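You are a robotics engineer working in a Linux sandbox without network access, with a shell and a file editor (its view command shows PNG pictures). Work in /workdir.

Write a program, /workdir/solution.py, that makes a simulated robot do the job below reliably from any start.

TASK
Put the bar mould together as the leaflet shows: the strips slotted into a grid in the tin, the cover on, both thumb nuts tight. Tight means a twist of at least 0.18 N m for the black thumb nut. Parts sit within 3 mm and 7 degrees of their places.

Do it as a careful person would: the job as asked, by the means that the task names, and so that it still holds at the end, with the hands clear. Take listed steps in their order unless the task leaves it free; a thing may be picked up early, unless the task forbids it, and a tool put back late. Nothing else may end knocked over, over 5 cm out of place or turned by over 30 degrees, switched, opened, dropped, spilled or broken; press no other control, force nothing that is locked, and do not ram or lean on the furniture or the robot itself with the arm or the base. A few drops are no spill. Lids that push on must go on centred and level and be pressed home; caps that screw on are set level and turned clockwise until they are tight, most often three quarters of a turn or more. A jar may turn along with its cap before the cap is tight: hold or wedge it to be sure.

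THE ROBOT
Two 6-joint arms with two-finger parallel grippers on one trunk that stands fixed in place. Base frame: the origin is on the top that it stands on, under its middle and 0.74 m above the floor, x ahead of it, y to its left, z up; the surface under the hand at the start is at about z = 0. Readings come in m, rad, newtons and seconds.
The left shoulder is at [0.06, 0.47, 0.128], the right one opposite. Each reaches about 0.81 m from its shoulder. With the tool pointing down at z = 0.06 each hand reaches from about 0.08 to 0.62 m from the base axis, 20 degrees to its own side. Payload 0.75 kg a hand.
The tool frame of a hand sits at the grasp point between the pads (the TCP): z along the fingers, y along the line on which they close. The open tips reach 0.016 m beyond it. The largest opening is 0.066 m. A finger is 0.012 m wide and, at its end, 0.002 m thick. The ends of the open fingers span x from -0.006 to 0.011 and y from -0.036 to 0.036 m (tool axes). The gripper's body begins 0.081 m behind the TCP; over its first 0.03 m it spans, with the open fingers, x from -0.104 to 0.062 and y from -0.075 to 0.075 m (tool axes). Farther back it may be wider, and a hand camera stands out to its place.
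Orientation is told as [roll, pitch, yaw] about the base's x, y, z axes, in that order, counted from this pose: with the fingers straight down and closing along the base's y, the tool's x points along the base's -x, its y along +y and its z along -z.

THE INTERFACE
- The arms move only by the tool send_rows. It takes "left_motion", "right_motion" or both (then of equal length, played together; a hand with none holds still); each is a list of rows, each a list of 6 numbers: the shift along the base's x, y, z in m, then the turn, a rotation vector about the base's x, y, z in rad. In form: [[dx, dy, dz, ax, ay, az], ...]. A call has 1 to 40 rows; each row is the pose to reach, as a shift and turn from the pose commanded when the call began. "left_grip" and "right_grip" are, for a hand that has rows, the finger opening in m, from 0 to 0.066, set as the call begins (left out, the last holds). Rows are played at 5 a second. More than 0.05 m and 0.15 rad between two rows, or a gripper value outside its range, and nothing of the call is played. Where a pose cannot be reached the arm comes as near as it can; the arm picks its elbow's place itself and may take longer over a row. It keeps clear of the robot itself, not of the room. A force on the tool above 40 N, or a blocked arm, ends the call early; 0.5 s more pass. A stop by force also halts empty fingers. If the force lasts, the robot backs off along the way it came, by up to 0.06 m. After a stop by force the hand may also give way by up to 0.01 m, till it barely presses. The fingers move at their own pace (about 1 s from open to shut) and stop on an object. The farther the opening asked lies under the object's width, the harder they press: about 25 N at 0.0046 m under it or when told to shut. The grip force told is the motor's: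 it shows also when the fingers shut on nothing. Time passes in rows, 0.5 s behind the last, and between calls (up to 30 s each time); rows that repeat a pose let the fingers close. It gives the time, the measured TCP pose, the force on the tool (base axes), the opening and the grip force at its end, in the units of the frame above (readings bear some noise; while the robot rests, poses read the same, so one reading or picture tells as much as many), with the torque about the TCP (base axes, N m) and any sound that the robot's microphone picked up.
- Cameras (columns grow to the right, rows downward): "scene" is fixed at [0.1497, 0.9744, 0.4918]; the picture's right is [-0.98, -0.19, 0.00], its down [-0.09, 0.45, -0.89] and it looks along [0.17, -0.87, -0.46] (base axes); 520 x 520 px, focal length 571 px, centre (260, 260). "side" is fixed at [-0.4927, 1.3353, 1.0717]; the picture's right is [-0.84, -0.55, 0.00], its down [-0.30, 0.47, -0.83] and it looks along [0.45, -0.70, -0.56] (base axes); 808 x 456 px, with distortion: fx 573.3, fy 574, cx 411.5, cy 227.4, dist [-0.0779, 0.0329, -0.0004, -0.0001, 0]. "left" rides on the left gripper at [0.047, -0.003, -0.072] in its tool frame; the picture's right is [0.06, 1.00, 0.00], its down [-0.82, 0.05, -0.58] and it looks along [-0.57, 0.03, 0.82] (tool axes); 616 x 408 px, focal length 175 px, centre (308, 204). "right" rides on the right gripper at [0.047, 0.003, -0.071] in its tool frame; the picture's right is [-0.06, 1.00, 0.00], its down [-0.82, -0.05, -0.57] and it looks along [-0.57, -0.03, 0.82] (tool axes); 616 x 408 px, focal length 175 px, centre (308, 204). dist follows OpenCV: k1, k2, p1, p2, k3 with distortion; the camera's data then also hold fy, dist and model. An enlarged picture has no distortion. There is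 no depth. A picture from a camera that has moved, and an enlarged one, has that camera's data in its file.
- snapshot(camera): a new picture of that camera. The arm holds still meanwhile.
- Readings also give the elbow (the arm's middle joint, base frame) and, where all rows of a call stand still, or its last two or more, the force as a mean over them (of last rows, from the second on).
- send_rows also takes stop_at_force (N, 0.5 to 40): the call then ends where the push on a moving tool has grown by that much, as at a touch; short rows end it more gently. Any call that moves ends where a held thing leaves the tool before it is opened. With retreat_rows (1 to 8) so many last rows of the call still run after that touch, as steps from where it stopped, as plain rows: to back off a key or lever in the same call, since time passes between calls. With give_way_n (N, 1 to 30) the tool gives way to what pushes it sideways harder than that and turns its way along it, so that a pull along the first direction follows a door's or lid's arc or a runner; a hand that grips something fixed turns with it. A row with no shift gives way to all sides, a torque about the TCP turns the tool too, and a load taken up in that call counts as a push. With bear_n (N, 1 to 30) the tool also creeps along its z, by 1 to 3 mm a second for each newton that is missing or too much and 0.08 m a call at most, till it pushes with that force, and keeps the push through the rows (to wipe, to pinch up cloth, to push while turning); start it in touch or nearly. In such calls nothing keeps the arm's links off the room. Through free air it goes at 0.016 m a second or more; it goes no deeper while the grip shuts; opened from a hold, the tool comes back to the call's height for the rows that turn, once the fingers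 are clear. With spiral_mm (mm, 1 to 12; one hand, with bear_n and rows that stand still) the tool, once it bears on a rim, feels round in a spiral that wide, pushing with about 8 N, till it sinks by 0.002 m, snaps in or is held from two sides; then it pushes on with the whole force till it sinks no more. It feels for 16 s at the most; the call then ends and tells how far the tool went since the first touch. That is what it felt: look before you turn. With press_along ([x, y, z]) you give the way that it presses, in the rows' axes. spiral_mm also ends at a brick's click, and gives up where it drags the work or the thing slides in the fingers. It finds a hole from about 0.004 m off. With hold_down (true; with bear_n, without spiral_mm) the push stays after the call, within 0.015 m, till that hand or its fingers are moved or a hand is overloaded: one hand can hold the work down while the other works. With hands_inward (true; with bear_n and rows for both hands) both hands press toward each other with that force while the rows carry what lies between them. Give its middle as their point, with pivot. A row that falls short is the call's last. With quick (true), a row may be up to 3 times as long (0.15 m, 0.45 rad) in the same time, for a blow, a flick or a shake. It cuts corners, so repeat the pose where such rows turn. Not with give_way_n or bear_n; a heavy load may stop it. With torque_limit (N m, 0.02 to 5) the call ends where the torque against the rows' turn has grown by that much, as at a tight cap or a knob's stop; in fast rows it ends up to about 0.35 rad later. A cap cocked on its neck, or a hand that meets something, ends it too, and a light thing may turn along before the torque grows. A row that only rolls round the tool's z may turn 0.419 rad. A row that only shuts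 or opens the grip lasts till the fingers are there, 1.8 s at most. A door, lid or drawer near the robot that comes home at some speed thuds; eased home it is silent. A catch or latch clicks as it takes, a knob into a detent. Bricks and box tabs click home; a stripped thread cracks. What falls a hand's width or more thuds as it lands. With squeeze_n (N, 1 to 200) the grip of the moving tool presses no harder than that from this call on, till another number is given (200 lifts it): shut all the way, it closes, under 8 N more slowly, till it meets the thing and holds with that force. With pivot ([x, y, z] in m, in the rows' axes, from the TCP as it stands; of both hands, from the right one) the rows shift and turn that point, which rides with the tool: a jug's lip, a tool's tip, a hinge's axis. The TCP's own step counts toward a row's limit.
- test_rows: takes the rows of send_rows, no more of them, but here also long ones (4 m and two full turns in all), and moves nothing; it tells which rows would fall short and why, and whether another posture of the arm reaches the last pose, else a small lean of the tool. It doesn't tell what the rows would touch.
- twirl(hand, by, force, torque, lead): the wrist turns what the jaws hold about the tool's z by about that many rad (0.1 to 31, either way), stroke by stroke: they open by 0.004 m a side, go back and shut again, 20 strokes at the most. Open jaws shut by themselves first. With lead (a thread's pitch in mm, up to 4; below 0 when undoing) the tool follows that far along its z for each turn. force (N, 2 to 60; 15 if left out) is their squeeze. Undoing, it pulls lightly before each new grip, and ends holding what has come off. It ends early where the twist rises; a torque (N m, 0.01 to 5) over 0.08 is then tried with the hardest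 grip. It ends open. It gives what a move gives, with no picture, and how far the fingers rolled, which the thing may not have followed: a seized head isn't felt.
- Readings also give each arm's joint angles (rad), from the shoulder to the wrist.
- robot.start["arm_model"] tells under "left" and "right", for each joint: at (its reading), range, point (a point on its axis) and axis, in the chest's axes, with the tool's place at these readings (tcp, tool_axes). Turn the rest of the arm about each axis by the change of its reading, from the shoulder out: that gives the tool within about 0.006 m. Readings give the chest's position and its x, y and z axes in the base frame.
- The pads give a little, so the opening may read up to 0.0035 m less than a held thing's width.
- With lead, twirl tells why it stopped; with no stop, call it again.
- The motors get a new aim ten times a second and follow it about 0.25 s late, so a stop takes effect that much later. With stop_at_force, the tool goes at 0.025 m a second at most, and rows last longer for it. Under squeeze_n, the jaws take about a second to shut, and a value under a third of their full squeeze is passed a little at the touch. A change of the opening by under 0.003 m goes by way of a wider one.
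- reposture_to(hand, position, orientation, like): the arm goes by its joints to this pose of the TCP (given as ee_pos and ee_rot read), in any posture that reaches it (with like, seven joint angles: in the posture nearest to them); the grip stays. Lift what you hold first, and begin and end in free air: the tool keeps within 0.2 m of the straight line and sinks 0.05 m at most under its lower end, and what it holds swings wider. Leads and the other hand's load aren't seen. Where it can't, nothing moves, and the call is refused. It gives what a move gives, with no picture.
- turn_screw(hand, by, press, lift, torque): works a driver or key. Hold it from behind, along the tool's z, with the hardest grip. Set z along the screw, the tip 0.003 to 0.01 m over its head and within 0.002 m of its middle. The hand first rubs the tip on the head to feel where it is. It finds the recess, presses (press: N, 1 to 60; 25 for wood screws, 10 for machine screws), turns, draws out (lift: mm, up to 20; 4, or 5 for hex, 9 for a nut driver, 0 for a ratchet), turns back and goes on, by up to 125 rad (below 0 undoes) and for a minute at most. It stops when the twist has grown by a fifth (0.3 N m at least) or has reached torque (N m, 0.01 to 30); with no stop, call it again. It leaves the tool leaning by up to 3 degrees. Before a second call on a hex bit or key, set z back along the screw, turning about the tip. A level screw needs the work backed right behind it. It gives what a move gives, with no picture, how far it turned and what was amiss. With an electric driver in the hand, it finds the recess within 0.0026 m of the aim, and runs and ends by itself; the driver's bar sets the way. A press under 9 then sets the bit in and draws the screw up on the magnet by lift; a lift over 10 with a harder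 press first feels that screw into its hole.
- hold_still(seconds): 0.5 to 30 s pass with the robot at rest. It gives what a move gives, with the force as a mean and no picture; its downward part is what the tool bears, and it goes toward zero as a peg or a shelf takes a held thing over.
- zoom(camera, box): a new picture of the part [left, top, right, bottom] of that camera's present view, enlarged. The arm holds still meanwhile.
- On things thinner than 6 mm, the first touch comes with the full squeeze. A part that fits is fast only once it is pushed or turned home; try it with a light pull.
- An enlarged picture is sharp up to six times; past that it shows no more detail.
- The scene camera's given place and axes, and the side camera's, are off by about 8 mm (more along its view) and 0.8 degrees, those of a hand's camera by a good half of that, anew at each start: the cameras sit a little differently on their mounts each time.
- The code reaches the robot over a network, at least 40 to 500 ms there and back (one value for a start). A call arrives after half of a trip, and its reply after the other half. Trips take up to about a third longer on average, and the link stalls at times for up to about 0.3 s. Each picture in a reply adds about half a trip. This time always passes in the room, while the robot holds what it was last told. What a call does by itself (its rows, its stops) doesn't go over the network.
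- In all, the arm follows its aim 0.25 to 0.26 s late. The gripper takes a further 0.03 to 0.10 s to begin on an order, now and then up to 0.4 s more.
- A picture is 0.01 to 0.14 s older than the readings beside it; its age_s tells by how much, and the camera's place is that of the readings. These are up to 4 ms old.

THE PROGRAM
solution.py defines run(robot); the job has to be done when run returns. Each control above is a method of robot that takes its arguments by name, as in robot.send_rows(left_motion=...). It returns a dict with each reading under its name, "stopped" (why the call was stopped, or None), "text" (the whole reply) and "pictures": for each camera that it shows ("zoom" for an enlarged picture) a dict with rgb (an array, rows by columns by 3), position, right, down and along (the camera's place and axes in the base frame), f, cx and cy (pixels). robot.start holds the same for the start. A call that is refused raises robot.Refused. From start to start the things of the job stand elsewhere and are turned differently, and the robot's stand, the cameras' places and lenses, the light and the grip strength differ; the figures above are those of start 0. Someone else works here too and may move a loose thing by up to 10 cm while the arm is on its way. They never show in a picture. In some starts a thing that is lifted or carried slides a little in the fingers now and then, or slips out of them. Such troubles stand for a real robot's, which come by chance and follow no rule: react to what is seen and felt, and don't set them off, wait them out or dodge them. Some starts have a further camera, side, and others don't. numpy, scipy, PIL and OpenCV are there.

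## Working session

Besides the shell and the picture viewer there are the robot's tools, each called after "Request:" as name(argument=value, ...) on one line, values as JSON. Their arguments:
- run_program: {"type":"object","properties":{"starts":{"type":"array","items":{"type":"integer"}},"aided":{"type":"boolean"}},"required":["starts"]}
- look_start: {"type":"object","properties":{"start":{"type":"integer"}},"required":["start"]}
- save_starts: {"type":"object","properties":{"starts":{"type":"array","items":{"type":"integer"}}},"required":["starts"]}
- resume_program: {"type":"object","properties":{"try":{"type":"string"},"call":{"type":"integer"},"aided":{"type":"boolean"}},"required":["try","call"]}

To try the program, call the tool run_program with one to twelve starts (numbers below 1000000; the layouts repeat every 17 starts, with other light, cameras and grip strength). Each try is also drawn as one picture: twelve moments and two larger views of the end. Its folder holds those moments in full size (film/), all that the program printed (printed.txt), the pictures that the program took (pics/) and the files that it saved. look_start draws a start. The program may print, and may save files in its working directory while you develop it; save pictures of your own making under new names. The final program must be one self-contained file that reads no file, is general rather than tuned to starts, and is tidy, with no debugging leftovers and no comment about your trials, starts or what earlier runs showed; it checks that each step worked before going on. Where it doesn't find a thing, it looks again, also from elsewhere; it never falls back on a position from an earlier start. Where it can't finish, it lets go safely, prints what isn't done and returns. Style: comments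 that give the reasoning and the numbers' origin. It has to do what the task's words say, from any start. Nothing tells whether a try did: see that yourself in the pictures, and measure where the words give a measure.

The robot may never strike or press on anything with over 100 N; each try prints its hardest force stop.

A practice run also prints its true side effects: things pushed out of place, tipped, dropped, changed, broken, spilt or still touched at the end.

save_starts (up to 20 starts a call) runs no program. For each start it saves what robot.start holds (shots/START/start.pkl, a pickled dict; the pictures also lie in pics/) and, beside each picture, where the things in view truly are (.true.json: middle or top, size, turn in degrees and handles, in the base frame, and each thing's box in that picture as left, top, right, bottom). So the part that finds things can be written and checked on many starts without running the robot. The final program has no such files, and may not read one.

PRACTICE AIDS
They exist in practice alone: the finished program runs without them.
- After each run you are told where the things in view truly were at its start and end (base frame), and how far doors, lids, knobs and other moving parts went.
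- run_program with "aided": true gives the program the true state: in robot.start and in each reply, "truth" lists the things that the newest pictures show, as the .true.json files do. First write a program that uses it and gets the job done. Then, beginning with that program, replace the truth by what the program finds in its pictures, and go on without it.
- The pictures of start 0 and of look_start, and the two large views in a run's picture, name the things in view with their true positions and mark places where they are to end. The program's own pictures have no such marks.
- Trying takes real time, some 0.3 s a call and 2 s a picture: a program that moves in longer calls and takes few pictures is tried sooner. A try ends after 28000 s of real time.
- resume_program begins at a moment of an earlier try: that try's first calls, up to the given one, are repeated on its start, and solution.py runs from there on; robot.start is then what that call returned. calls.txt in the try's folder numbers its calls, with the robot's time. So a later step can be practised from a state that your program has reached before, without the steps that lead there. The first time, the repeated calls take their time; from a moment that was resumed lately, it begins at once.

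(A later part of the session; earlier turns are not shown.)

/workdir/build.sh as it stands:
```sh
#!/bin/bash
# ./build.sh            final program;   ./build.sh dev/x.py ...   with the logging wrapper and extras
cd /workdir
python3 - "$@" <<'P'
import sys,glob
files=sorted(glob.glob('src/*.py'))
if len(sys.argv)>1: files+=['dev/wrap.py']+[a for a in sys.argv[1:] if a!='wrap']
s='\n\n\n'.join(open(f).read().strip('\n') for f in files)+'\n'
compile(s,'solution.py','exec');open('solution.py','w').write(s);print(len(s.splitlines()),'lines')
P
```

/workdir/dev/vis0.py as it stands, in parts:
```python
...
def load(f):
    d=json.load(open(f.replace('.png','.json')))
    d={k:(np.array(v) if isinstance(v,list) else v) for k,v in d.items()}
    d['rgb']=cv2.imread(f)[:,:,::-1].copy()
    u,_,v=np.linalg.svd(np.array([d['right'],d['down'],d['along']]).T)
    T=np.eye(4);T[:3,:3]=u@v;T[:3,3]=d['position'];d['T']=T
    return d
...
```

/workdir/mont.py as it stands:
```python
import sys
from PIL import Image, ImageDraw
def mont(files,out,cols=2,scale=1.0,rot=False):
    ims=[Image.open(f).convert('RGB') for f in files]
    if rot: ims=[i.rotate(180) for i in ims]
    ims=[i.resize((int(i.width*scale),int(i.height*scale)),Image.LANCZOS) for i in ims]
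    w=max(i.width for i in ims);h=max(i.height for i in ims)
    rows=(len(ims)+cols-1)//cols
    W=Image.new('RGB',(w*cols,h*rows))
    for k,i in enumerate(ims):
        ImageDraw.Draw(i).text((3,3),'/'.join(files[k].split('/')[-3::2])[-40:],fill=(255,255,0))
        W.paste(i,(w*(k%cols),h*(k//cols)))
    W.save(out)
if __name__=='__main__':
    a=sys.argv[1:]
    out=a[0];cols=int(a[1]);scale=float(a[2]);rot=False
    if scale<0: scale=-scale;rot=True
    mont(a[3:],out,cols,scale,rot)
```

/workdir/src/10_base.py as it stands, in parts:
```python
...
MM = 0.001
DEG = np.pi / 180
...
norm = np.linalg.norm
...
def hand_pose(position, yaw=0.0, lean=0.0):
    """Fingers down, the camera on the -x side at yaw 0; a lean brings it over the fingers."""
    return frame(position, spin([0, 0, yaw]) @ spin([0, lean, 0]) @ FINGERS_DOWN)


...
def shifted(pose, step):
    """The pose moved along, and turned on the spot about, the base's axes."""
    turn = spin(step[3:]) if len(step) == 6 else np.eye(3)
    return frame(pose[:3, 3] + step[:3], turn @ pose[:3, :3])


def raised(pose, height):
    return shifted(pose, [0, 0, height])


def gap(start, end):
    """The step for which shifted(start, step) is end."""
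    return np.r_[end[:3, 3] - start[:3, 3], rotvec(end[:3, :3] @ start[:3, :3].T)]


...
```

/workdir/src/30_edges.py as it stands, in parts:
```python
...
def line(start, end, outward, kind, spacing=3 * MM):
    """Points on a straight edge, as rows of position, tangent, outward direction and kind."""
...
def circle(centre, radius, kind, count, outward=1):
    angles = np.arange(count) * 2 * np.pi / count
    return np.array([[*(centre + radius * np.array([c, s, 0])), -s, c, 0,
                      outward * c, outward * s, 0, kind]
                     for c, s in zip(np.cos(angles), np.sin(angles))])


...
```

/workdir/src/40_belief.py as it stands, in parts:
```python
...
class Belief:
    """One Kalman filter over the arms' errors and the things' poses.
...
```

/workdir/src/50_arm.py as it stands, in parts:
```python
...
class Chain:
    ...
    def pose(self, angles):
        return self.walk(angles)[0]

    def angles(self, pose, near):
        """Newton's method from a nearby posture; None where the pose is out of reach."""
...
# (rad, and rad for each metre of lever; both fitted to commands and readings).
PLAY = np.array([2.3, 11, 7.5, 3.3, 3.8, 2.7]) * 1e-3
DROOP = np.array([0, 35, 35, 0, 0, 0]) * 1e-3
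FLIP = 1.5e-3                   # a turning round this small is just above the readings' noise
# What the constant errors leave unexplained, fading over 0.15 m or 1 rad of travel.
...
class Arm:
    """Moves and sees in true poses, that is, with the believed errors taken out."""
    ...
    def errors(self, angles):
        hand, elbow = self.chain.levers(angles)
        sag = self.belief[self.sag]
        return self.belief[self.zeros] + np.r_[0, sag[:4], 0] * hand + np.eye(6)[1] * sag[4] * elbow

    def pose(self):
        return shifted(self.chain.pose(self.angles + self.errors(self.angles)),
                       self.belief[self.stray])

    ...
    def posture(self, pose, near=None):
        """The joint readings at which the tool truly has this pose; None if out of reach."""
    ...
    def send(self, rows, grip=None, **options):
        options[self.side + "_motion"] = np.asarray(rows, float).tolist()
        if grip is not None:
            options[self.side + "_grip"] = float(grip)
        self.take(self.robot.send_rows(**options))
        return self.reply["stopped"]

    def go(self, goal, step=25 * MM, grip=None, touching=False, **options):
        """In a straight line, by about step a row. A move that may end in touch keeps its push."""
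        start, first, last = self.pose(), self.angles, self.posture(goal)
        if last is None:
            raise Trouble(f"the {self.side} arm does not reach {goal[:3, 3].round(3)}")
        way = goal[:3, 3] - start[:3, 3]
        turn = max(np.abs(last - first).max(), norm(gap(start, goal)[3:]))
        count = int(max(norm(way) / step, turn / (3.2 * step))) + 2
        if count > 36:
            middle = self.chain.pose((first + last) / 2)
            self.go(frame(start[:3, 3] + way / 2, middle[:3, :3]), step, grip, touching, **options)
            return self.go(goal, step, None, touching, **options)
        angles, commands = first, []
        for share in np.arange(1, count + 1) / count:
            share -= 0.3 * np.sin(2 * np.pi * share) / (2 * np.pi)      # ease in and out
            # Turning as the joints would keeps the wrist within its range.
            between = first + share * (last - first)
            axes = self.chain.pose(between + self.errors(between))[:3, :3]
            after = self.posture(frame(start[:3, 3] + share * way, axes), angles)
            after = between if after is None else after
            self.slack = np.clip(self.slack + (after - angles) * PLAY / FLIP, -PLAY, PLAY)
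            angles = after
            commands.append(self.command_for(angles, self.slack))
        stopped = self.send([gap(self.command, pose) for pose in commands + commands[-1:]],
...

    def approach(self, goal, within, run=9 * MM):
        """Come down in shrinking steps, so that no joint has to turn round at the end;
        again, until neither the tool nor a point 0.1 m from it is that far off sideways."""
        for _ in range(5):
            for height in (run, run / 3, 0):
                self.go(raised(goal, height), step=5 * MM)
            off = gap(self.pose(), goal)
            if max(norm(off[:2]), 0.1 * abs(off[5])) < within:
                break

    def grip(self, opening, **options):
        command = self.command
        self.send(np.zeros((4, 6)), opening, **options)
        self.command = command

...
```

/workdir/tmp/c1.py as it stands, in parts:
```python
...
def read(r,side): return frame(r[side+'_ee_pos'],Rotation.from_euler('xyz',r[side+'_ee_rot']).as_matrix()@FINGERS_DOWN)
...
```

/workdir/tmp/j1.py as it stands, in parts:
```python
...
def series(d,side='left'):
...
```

```bash
cd /workdir; cat > tmp/j5.py <<'E'
import pickle,glob,numpy as np
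np.set_printoptions(precision=2,suppress=True,linewidth=170)
R=[pickle.load(open(f,'rb')) for f in sorted(glob.glob('runs/008*/res.pkl'))]
for v in range(4):
    E=np.array([e for r in R for w,e in r if w==v])*1e3
    print(v,'xy',np.sqrt((E[:,:,:2]**2).sum(2).mean(0)),'z',np.sqrt((E[:,1:,2]**2).mean(0)),'tilt',np.sqrt((E[:,:,3:5]**2).sum(2).mean(0)),'yaw',np.sqrt((E[:,:,5]**2).mean(0)))
for r in R:
    E=np.array([e for w,e in r])*1e3;print('xy',np.sqrt((E[:,:,:2]**2).sum(2).mean(0)))
E
python3 tmp/j5.py
```

```text
0 xy [1.68 1.66 1.62 1.05 1.17 1.62] z [2.21 2.69 1.86 1.99 2.48] tilt [7.36 5.95 6.21 6.05 5.22 5.77] yaw [4.06 5.47 3.67 2.65 3.55 4.05]
1 xy [1.82 1.49 1.42 1.12 1.21 1.  ] z [1.71 1.93 2.08 1.95 1.66] tilt [6.24 6.08 5.85 4.63 5.68 4.23] yaw [2.75 2.68 2.08 2.43 3.47 3.26]
2 xy [1.31 1.56 1.26 1.05 0.99 1.03] z [2.26 1.19 1.47 1.58 1.5 ] tilt [5.5  6.93 4.84 4.34 4.66 4.8 ] yaw [3.06 2.74 3.07 4.04 2.83 2.76]
3 xy [1.8  1.84 1.28 1.15 0.99 1.19] z [1.29 1.67 2.07 1.76 1.28] tilt [7.16 5.   6.43 5.31 4.25 4.  ] yaw [4.1  2.91 3.63 3.3  1.64 3.08]
xy [1.28 1.69 1.4  1.23 1.27 1.38]
xy [1.84 1.82 1.52 0.98 1.05 1.21]
xy [1.82 1.38 1.28 1.05 0.93 1.1 ]
```

```bash
cd /workdir; cat > tmp/j6.py <<'E'
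import sys;sys.path.insert(0,'tmp')
from j1 import *
np.set_printoptions(precision=2)
im=np.full((6*170,1800,3),255,np.uint8)
for n,d in enumerate(('008_start5','008_start7','008_start12')):
    S,c=series('runs/'+d);S=S[2:]
    q=np.array([(s['q']+s['qj'])/2 for s in S]);qc=np.array([s['qc'] for s in S]);ld=qc-q;dq=np.diff(q,axis=0);dl=np.diff(ld,axis=0)
    print(d)
    for j in range(6):
        same=np.flatnonzero((dq[1:,j]*dq[:-1,j]>0)&(abs(dq[1:,j])>.002)&(abs(dq[:-1,j])>.002))+1
        o=[]
        for lo,hi in((.002,.006),(.006,.015),(.015,.04),(.04,3)):
            k=same[(abs(dq[same,j])>=lo)&(abs(dq[same,j])<hi)]
            o.append('%d: %.1f+-%.1f'%(len(k),(dl[k,j]*np.sign(dq[k,j])).mean()*1e3,dl[k,j].std()*1e3) if len(k)>2 else '-')
        print('  q%d'%(j+1),o)
        for i in range(len(dq)):
            if abs(dq[i,j])>.002:
                x=(q[i+1,j]-q[:,j].min())/np.ptp(q[:,j]) if len(sys.argv)>1 else i/len(dq)
                cv2.circle(im,(int(n*600+10+x*580),int(170*j+85-3e3*(ld[i+1,j]-ld[:,j].mean()))),2,(0,0,255) if dq[i,j]>0 else (255,0,0),-1)
        cv2.line(im,(0,170*j),(1800,170*j),(0,0,0),1)
cv2.imwrite('tmp/a.png',im)
E
python3 tmp/j6.py
```

```text
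008_start5
  q1 ['10: -1.7+-2.6', '-', '-', '4: 0.6+-1.4']
  q2 ['23: 0.4+-1.4', '41: -0.5+-2.5', '22: -2.1+-3.2', '5: 0.4+-2.8']
  q3 ['10: 1.4+-2.3', '45: -0.5+-3.2', '24: -1.3+-4.2', '12: 0.3+-3.0']
  q4 ['14: -0.0+-3.3', '5: -1.6+-3.6', '-', '-']
  q5 ['-', '28: 0.4+-2.5', '54: -0.8+-4.4', '6: -3.2+-3.1']
  q6 ['6: -1.6+-3.6', '19: -2.4+-4.4', '8: -1.8+-4.4', '4: 2.9+-4.2']
008_start7
  q1 ['12: -1.7+-2.1', '-', '-', '-']
  q2 ['20: 0.8+-1.3', '48: -0.7+-2.4', '15: -1.7+-2.9', '5: -0.8+-3.8']
  q3 ['6: 0.8+-1.6', '40: 0.3+-2.6', '25: -1.1+-3.4', '14: 0.0+-3.8']
  q4 ['17: 0.1+-2.2', '3: -0.3+-0.6', '4: -7.1+-1.7', '-']
  q5 ['4: 4.7+-2.7', '34: 0.5+-2.5', '52: -0.7+-3.7', '4: -1.6+-4.5']
  q6 ['15: -2.0+-4.3', '17: 0.4+-2.8', '4: -4.1+-3.5', '-']
008_start12
  q1 ['11: -1.0+-1.5', '-', '-', '-']
  q2 ['29: 1.4+-1.5', '46: -0.9+-2.2', '19: -1.2+-2.8', '6: 0.1+-1.8']
  q3 ['10: 1.6+-2.4', '39: 0.0+-3.1', '28: -1.4+-3.5', '11: 1.3+-5.4']
  q4 ['11: -1.1+-3.1', '6: -0.5+-5.4', '3: -2.6+-2.8', '-']
  q5 ['5: 4.7+-1.6', '27: 0.4+-3.8', '50: -1.1+-3.1', '6: 0.5+-6.4']
  q6 ['15: -0.4+-3.9', '17: -0.3+-3.7', '4: -4.7+-4.3', '6: 0.2+-2.4']
```

View /workdir/tmp/a.png

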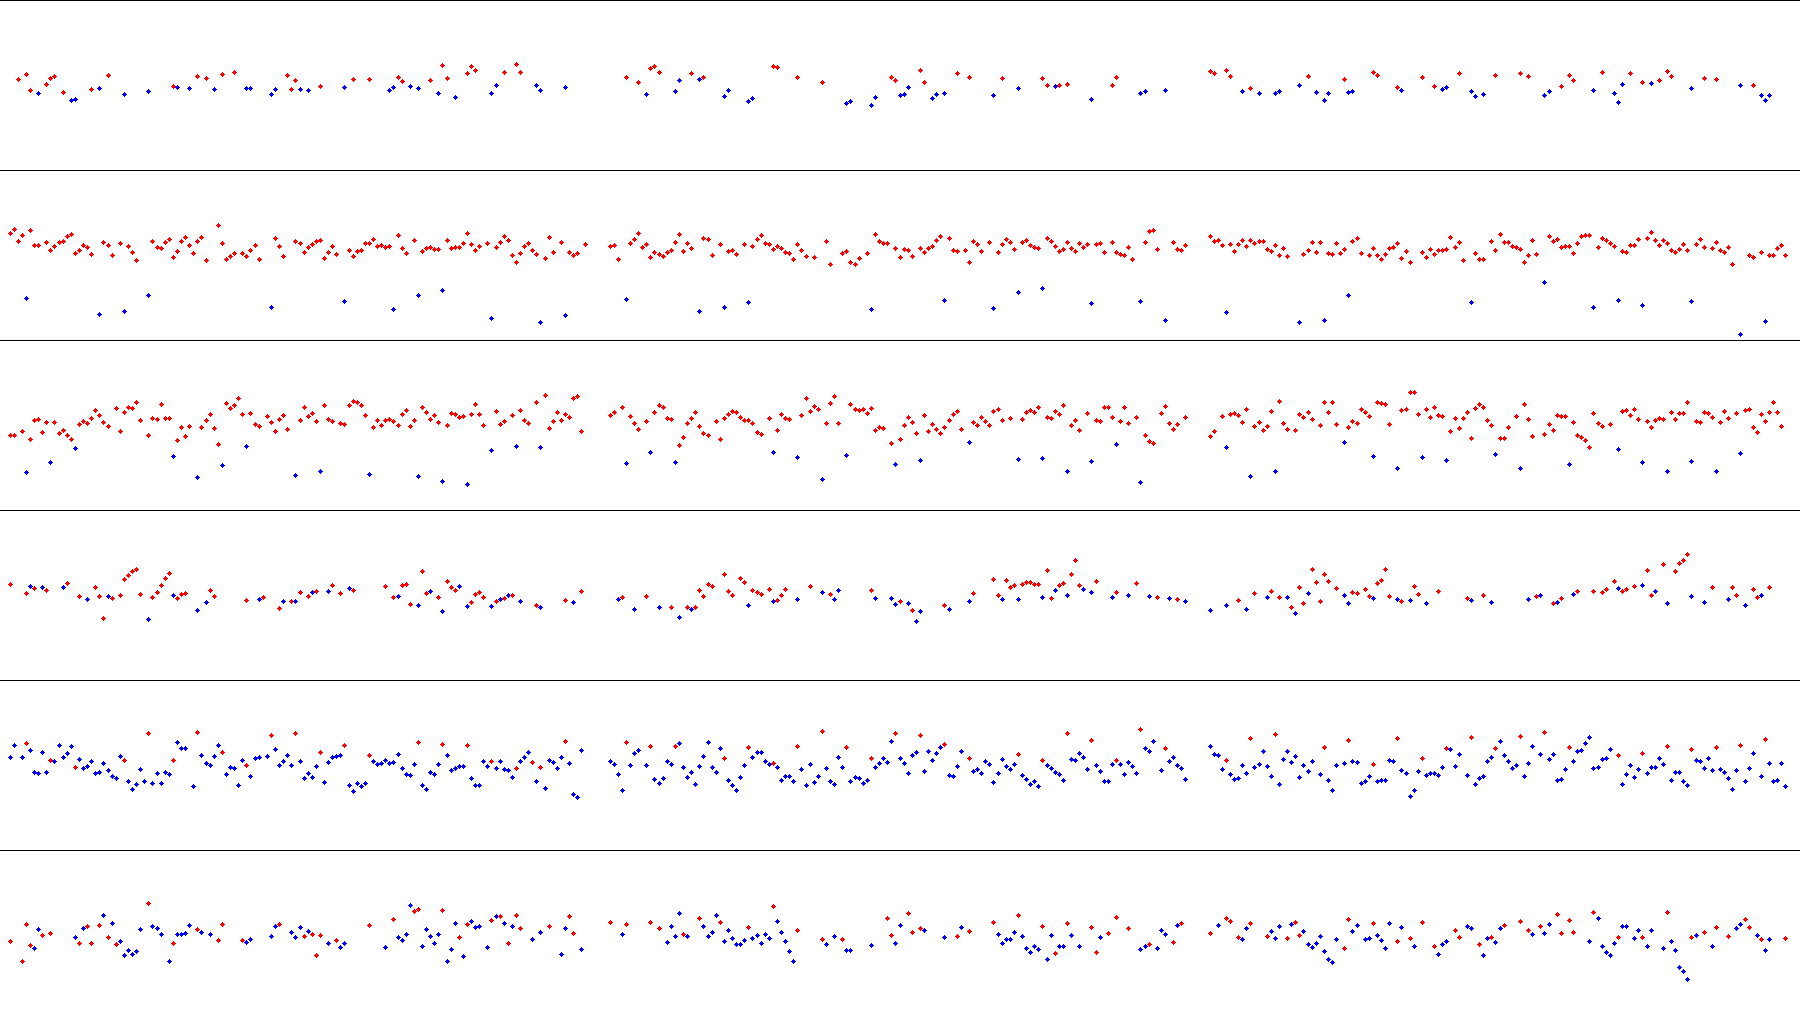

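```bash
cd /workdir; cat > dev/e5.py <<'E'
def experiment(robot):
    B=Belief();A=Arm(robot,'left',B);R=Arm(robot,'right',B)
    A.go(hand_pose([.35,.3,.2]));A.go(hand_pose([.35,.17,.12]))
    def rel(d,n=1,h=0): A.send([np.array(d)*min(1,(i+1)/n) for i in range(n+h)])
    for ax,st in((5,.001),(3,.001),(2,-.0002),(0,.0002)):
        rel(np.eye(6)[ax]*st*80,3)
        for k in range(30): rel(np.eye(6)[ax]*st)
    for k in range(12): rel([0]*6,10)
E
./build.sh dev/e5.py
```

```text
745 lines
```

Request:
run_program(starts=[2], aided=true)

```text
start 2: the program ran to its end; ended at 155 s after 138 calls; force stops 0; side effects: none; picture: runs/009_start2/film.png
truly, at the start (base frame, m): long slotted strip middle [0.241, 0.4, 0.019], turned -90.0 degrees; long slotted strip middle [0.277, 0.4, 0.019], turned -90.0 degrees; long slotted strip middle [0.313, 0.4, 0.019], turned -90.0 degrees; short slotted strip middle [0.349, 0.4, 0.019], turned -90.0 degrees; short slotted strip middle [0.385, 0.4, 0.019], turned -90.0 degrees; short slotted strip middle [0.421, 0.4, 0.019], turned -90.0 degrees; short slotted strip middle [0.457, 0.4, 0.019], turned -90.0 degrees; short slotted strip middle [0.493, 0.4, 0.019], turned -90.0 degrees; bar mould cover middle [0.308, -0.135, 0.016], turned -1.0 degrees; black thumb nut middle [0.251, 0.202, 0.008], turned -87.0 degrees; black thumb nut middle [0.191, 0.079, 0.008], turned 57.0 degrees; thin guide pillar middle [0.437, -0.37, 0.054], turned -90.0 degrees; dark punch middle [0.367, -0.37, 0.032], turned -90.0 degrees; thick guide pillar middle [0.437, -0.31, 0.054], turned -90.0 degrees; brass stop pin middle [0.302, -0.37, 0.019], turned -90.0 degrees; dark punch middle [0.367, -0.31, 0.032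], turned -90.0 degrees
truly, at the end (base frame, m): long slotted strip middle [0.241, 0.4, 0.019], turned -90.0 degrees; long slotted strip middle [0.277, 0.4, 0.019], turned -90.0 degrees; long slotted strip middle [0.313, 0.4, 0.019], turned -90.0 degrees; short slotted strip middle [0.349, 0.4, 0.019], turned -90.0 degrees; short slotted strip middle [0.385, 0.4, 0.019], turned -90.0 degrees; short slotted strip middle [0.421, 0.4, 0.019], turned -90.0 degrees; short slotted strip middle [0.457, 0.4, 0.019], turned -90.0 degrees; short slotted strip middle [0.493, 0.4, 0.019], turned -90.0 degrees; bar mould cover middle [0.308, -0.135, 0.016], turned -1.0 degrees; black thumb nut middle [0.251, 0.202, 0.008], turned -87.0 degrees; black thumb nut middle [0.191, 0.079, 0.008], turned 57.0 degrees; bar mould tin middle [0.367, 0.135, 0.032], turned -90.0 degrees; thin guide pillar middle [0.437, -0.37, 0.054], turned -90.0 degrees; dark punch middle [0.367, -0.37, 0.032], turned -90.0 degrees; thick guide pillar middle [0.437, -0.31, 0.054], turned -90.0 degrees; brass stop pin middle [0.302, -0.37, 0.019], turned -90.0 degrees
calls 139 real 102
```

```bash
cd /workdir; cat > tmp/j4.py <<'E'
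import sys;sys.path.insert(0,'tmp')
from j1 import *
S,c=series('runs/009_start2');S=S[2:]
qc=np.array([s['qc'] for s in S]);q=np.array([(s['q']+s['qj'])/2 for s in S])
W=1500;im=np.full((6*130,W,3),255,np.uint8)
for j in range(6):
  for a,b in((0,31),(31,62),(62,93),(93,136)):
    for y,col in((q,(255,0,0)),(qc,(0,150,0))):
        y=(y[a:b,j]-y[a:b,j].mean())*3.5e3+65
        pts=np.c_[np.arange(a,b)*11+4,130*(j+1)-np.clip(y,0,129)].astype(np.int32)
        cv2.polylines(im,[pts],False,col,1,cv2.LINE_AA)
        for p in pts: cv2.circle(im,tuple(map(int,p)),2,col,-1)
    cv2.line(im,(0,130*j),(W,130*j),(0,0,0),1)
cv2.imwrite('tmp/a.png',im)
E
python3 tmp/j4.py
```

```text
(no output)
```

View /workdir/tmp/a.png

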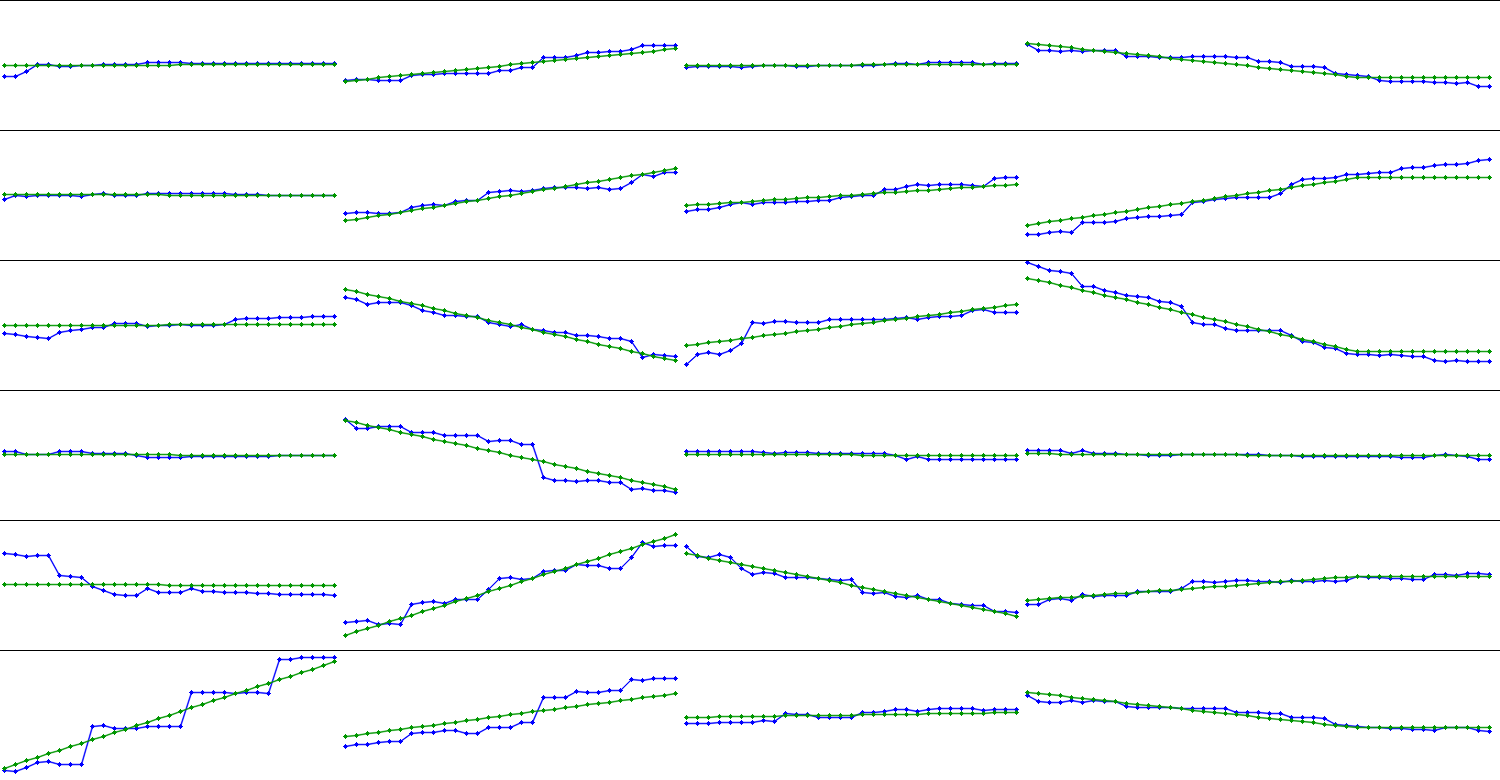

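```bash
cd /workdir; python3 - <<'E'
p='src/50_arm.py';s=open(p).read()
s=s.replace("turn / (3.2 * step))) + 2","turn / (3.2 * step))) + 1")
s=s.replace('''            share -= 0.3 * np.sin(2 * np.pi * share) / (2 * np.pi)      # ease in and out
''','')
s=s.replace("turn / (3.2 * step)","turn / 0.09")
open(p,'w').write(s)
E
cat > dev/e6.py <<'E'
def experiment(robot):
    global FLIP,PLAY
    B=Belief();A=Arm(robot,'left',B);R=Arm(robot,'right',B)
    if R.pose()[1,3]>-.3: R.go(hand_pose([.33,-.3,.25]))
    rng=np.random.default_rng(int(A.angles[0]*1e4)%1000);P0=PLAY.copy();res=[]
    A.go(hand_pose([.35,.17,.2]))
    for k in range(24):
        v=k%4;FLIP=[2.5e-3,2.5e-3,2.5e-3,2.5e-3][v];PLAY=P0*.85
        g=hand_pose([.33+rng.uniform(-.03,.03),.17+rng.uniform(-.06,.06),.10],*([(0,0),(90*DEG,20*DEG),(90*DEG,0)][(k//4)%3]))
        A.go(raised(g,.04));e=[gap(g,A.pose())]
        if v<2:
            for h in(.018,.009,.003,0):
                A.go(raised(g,h),step=[.02,.002][v]);e.append(gap(raised(g,h),A.pose()))
        else:
            q=A.posture(g);d=A.posture(raised(g,.012))-q
            back=A.chain.pose(q+np.where(d<0,-1,1)*np.maximum(abs(d),[.012,.012,.015,.02,.02,.02]))
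            aim=np.zeros(6)
            for t in range(4):
                A.go(shifted(back,aim),touching=True);A.go(shifted(g,aim),step=[.03,.004][v-2],touching=True);e.append(gap(g,A.pose()));aim-=e[-1]*[.8,.6,.5,0][t]
            g0=g
        A.go(shifted(raised(g,-.004),aim) if v>=2 else raised(g,-.004),step=.005,touching=True);e.append(gap(raised(g,-.004),A.pose()))
        res.append((v,np.array(e)))
    pickle.dump(res,open('res.pkl','wb'))
E
./build.sh dev/e6.py; sed -i 's/008/010/' tmp/j5.py
```

```text
759 lines
```

Request:
run_program(starts=[5,7,12], aided=true)

```text
start 5: the program ran to its end; ended at 249 s after 193 calls; force stops 0; side effects: none; picture: runs/010_start5/film.png
truly, at the start (base frame, m): long slotted strip middle [0.241, 0.4, 0.019], turned -90.0 degrees; long slotted strip middle [0.277, 0.4, 0.019], turned -90.0 degrees; long slotted strip middle [0.313, 0.4, 0.019], turned -90.0 degrees; short slotted strip middle [0.349, 0.4, 0.019], turned -90.0 degrees; short slotted strip middle [0.385, 0.4, 0.019], turned -90.0 degrees; short slotted strip middle [0.421, 0.4, 0.019], turned -90.0 degrees; short slotted strip middle [0.457, 0.4, 0.019], turned -90.0 degrees; short slotted strip middle [0.493, 0.4, 0.019], turned -90.0 degrees; bar mould cover middle [0.201, -0.153, 0.016], turned 157.0 degrees; black thumb nut middle [0.14, 0.346, 0.008], turned -3.0 degrees; black thumb nut middle [0.228, 0.026, 0.008], turned -42.0 degrees; thin guide pillar middle [0.437, -0.37, 0.054], turned -90.0 degrees; dark punch middle [0.367, -0.37, 0.032], turned -90.0 degrees; thick guide pillar middle [0.437, -0.31, 0.054], turned -90.0 degrees; brass stop pin middle [0.302, -0.37, 0.019], turned -90.0 degrees; dark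 punch middle [0.367, -0.31, 0.032], turned -90.0 degrees
truly, at the end (base frame, m): long slotted strip middle [0.241, 0.4, 0.019], turned -90.0 degrees; long slotted strip middle [0.277, 0.4, 0.019], turned -90.0 degrees; long slotted strip middle [0.313, 0.4, 0.019], turned -90.0 degrees; short slotted strip middle [0.349, 0.4, 0.019], turned -90.0 degrees; short slotted strip middle [0.385, 0.4, 0.019], turned -90.0 degrees; short slotted strip middle [0.421, 0.4, 0.019], turned -90.0 degrees; short slotted strip middle [0.457, 0.4, 0.019], turned -90.0 degrees; short slotted strip middle [0.493, 0.4, 0.019], turned -90.0 degrees; bar mould cover middle [0.201, -0.153, 0.016], turned 157.0 degrees; black thumb nut middle [0.14, 0.346, 0.008], turned -3.0 degrees; black thumb nut middle [0.228, 0.026, 0.008], turned -42.0 degrees; bar mould tin middle [0.367, 0.135, 0.032], turned -90.0 degrees; thin guide pillar middle [0.437, -0.37, 0.054], turned -90.0 degrees; dark punch middle [0.367, -0.37, 0.032], turned -90.0 degrees; thick guide pillar middle [0.437, -0.31, 0.054], turned -90.0 degrees; brass stop pin middle [0.302, -0.37, 0.019], turned -90.0 degrees
calls 194 real 146

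start 7: the program ran to its end; ended at 294 s after 193 calls; force stops 0; side effects: none; picture: runs/010_start7/film.png
truly, at the start (base frame, m): long slotted strip middle [0.241, 0.4, 0.019], turned -90.0 degrees; long slotted strip middle [0.277, 0.4, 0.019], turned -90.0 degrees; long slotted strip middle [0.313, 0.4, 0.019], turned -90.0 degrees; short slotted strip middle [0.349, 0.4, 0.019], turned -90.0 degrees; short slotted strip middle [0.385, 0.4, 0.019], turned -90.0 degrees; short slotted strip middle [0.421, 0.4, 0.019], turned -90.0 degrees; short slotted strip middle [0.457, 0.4, 0.019], turned -90.0 degrees; short slotted strip middle [0.493, 0.4, 0.019], turned -90.0 degrees; bar mould cover middle [0.442, -0.158, 0.016], turned 12.0 degrees; black thumb nut middle [0.036, 0.265, 0.008], turned 164.0 degrees; black thumb nut middle [0.233, 0.185, 0.008], turned 3.0 degrees; thin guide pillar middle [0.437, -0.37, 0.054], turned -90.0 degrees; dark punch middle [0.367, -0.37, 0.032], turned -90.0 degrees; thick guide pillar middle [0.437, -0.31, 0.054], turned -90.0 degrees; brass stop pin middle [0.302, -0.37, 0.019], turned -90.0 degrees; dark punch middle [0.367, -0.31, 0.032], turned -90.0 degrees
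truly, at the end (base frame, m): long slotted strip middle [0.241, 0.4, 0.019], turned -90.0 degrees; long slotted strip middle [0.277, 0.4, 0.019], turned -90.0 degrees; long slotted strip middle [0.313, 0.4, 0.019], turned -90.0 degrees; short slotted strip middle [0.349, 0.4, 0.019], turned -90.0 degrees; short slotted strip middle [0.385, 0.4, 0.019], turned -90.0 degrees; short slotted strip middle [0.421, 0.4, 0.019], turned -90.0 degrees; short slotted strip middle [0.457, 0.4, 0.019], turned -90.0 degrees; short slotted strip middle [0.493, 0.4, 0.019], turned -90.0 degrees; bar mould cover middle [0.442, -0.158, 0.016], turned 12.0 degrees; black thumb nut middle [0.036, 0.265, 0.008], turned 164.0 degrees; black thumb nut middle [0.233, 0.185, 0.008], turned 3.0 degrees; bar mould tin middle [0.367, 0.135, 0.032], turned -90.0 degrees; thin guide pillar middle [0.437, -0.37, 0.054], turned -90.0 degrees; dark punch middle [0.367, -0.37, 0.032], turned -90.0 degrees; thick guide pillar middle [0.437, -0.31, 0.054], turned -90.0 degrees; brass stop pin middle [0.302, -0.37, 0.019], turned -90.0 degrees
calls 194 real 179

start 12: the program ran to its end; ended at 291 s after 193 calls; force stops 0; side effects: none; picture: runs/010_start12/film.png
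truly, at the start (base frame, m): long slotted strip middle [0.241, 0.4, 0.019], turned -90.0 degrees; long slotted strip middle [0.277, 0.4, 0.019], turned -90.0 degrees; long slotted strip middle [0.313, 0.4, 0.019], turned -90.0 degrees; short slotted strip middle [0.349, 0.4, 0.019], turned -90.0 degrees; short slotted strip middle [0.385, 0.4, 0.019], turned -90.0 degrees; short slotted strip middle [0.421, 0.4, 0.019], turned -90.0 degrees; short slotted strip middle [0.457, 0.4, 0.019], turned -90.0 degrees; short slotted strip middle [0.493, 0.4, 0.019], turned -90.0 degrees; bar mould cover middle [0.227, -0.112, 0.016], turned 166.0 degrees; black thumb nut middle [0.177, 0.087, 0.008], turned -34.0 degrees; black thumb nut middle [0.483, 0.074, 0.008], turned -150.0 degrees; thin guide pillar middle [0.437, -0.37, 0.054], turned -90.0 degrees; dark punch middle [0.367, -0.37, 0.032], turned -90.0 degrees; thick guide pillar middle [0.437, -0.31, 0.054], turned -90.0 degrees; brass stop pin middle [0.302, -0.37, 0.019], turned -90.0 degrees; dark punch middle [0.367, -0.31, 0.032], turned -90.0 degrees
truly, at the end (base frame, m): long slotted strip middle [0.241, 0.4, 0.019], turned -90.0 degrees; long slotted strip middle [0.277, 0.4, 0.019], turned -90.0 degrees; long slotted strip middle [0.313, 0.4, 0.019], turned -90.0 degrees; short slotted strip middle [0.349, 0.4, 0.019], turned -90.0 degrees; short slotted strip middle [0.385, 0.4, 0.019], turned -90.0 degrees; short slotted strip middle [0.421, 0.4, 0.019], turned -90.0 degrees; short slotted strip middle [0.457, 0.4, 0.019], turned -90.0 degrees; short slotted strip middle [0.493, 0.4, 0.019], turned -90.0 degrees; bar mould cover middle [0.227, -0.112, 0.016], turned 166.0 degrees; black thumb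 nut middle [0.177, 0.087, 0.008], turned -34.0 degrees; black thumb nut middle [0.483, 0.074, 0.008], turned -150.0 degrees; bar mould tin middle [0.367, 0.135, 0.032], turned -90.0 degrees; thin guide pillar middle [0.437, -0.37, 0.054], turned -90.0 degrees; dark punch middle [0.367, -0.37, 0.032], turned -90.0 degrees; thick guide pillar middle [0.437, -0.31, 0.054], turned -90.0 degrees; brass stop pin middle [0.302, -0.37, 0.019], turned -90.0 degrees
calls 194 real 171
```

```bash
cd /workdir; python3 tmp/j5.py
```

```text
0 xy [2.07 1.64 1.39 0.97 1.07 1.11] z [1.71 1.94 1.56 1.8  2.09] tilt [5.34 5.54 6.17 5.08 4.03 4.66] yaw [3.99 4.89 3.77 3.36 2.92 3.62]
1 xy [1.7  1.55 1.23 0.91 1.11 0.92] z [1.9  1.07 1.67 1.84 1.91] tilt [8.53 5.98 5.49 4.57 5.26 3.89] yaw [3.14 3.81 2.69 3.95 3.36 2.61]
2 xy [1.49 1.72 1.05 1.31 1.28 1.03] z [1.59 1.4  1.39 0.85 1.33] tilt [6.6  5.22 4.86 3.62 3.63 3.56] yaw [2.99 3.01 2.86 2.59 1.78 2.51]
3 xy [2.09 1.88 1.09 0.81 0.79 0.96] z [1.91 1.15 0.76 0.76 0.83] tilt [5.75 5.93 4.62 4.38 3.19 3.82] yaw [2.73 3.68 2.63 2.59 2.2  2.64]
xy [1.79 1.64 1.25 1.06 0.89 0.9 ]
xy [1.65 1.46 1.14 1.   1.26 1.08]
xy [2.1  1.97 1.21 0.98 1.05 1.02]
```

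```bash
cd /workdir
python3 - <<'E'
p='src/50_arm.py';s=open(p).read()
a=s.index('    def approach(self');b=s.index('    def grip(self')
s=s[:a]+'''    def approach(self, goal, within):
        """Come down to goal until the tool is that near it sideways, yaw counted at 0.1 m.

        The joints stick and slip, so a small correction misses by as much as it mends. A run-up
        in which every joint slides repeats to 0.6 mm, and its miss can be aimed off."""
        there = self.posture(goal)
        way = self.posture(raised(goal, 12 * MM)) - there
        back = there + np.where(way < 0, -1, 1) * np.maximum(np.abs(way), RUN_UP)
        run_up, aim = self.chain.pose(back + self.errors(back)), np.zeros(6)
        for attempt in range(9):
            target = raised(goal, 3 * MM * (attempt == 0))      # the first miss may be that large
            self.go(shifted(run_up, aim), step=8 * MM, touching=attempt > 0)
            self.go(shifted(target, aim), step=4 * MM, touching=True)
            off = gap(target, self.pose())
            if attempt and max(norm(off[:2]), abs(off[2]) / 2, 0.1 * norm(off[3:]) / 2,
                               0.1 * abs(off[5])) < within * (1 + attempt / 12):
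                return
            aim -= off * max(0.8 - 0.2 * attempt, 0.4)

'''+s[b:]
s=s.replace("PLAY = np.array([2.3, 11, 7.5, 3.3, 3.8, 2.7]) * 1e-3","PLAY = np.array([2.0, 9.5, 6.5, 2.6, 3.2, 2.4]) * 1e-3")
s=s.replace("FLIP = 1.5e-3                   # a turning round this small is just above the readings' noise","FLIP = 2.5e-3                   # a smaller turning round is mostly the readings' noise\nRUN_UP = np.array([12, 12, 15, 20, 20, 20]) * 1e-3      # well over a joint's jump of 9e-3")
open(p,'w').write(s)
E
python3 mont.py tmp/a.png 3 1 runs/006_start2/ov00{26,36,46,50}.jpg runs/006_start2/ov01{12,26,39}.jpg runs/006_start2/pics/0{27,36}_zoom.png
```

```text
(no output)
```

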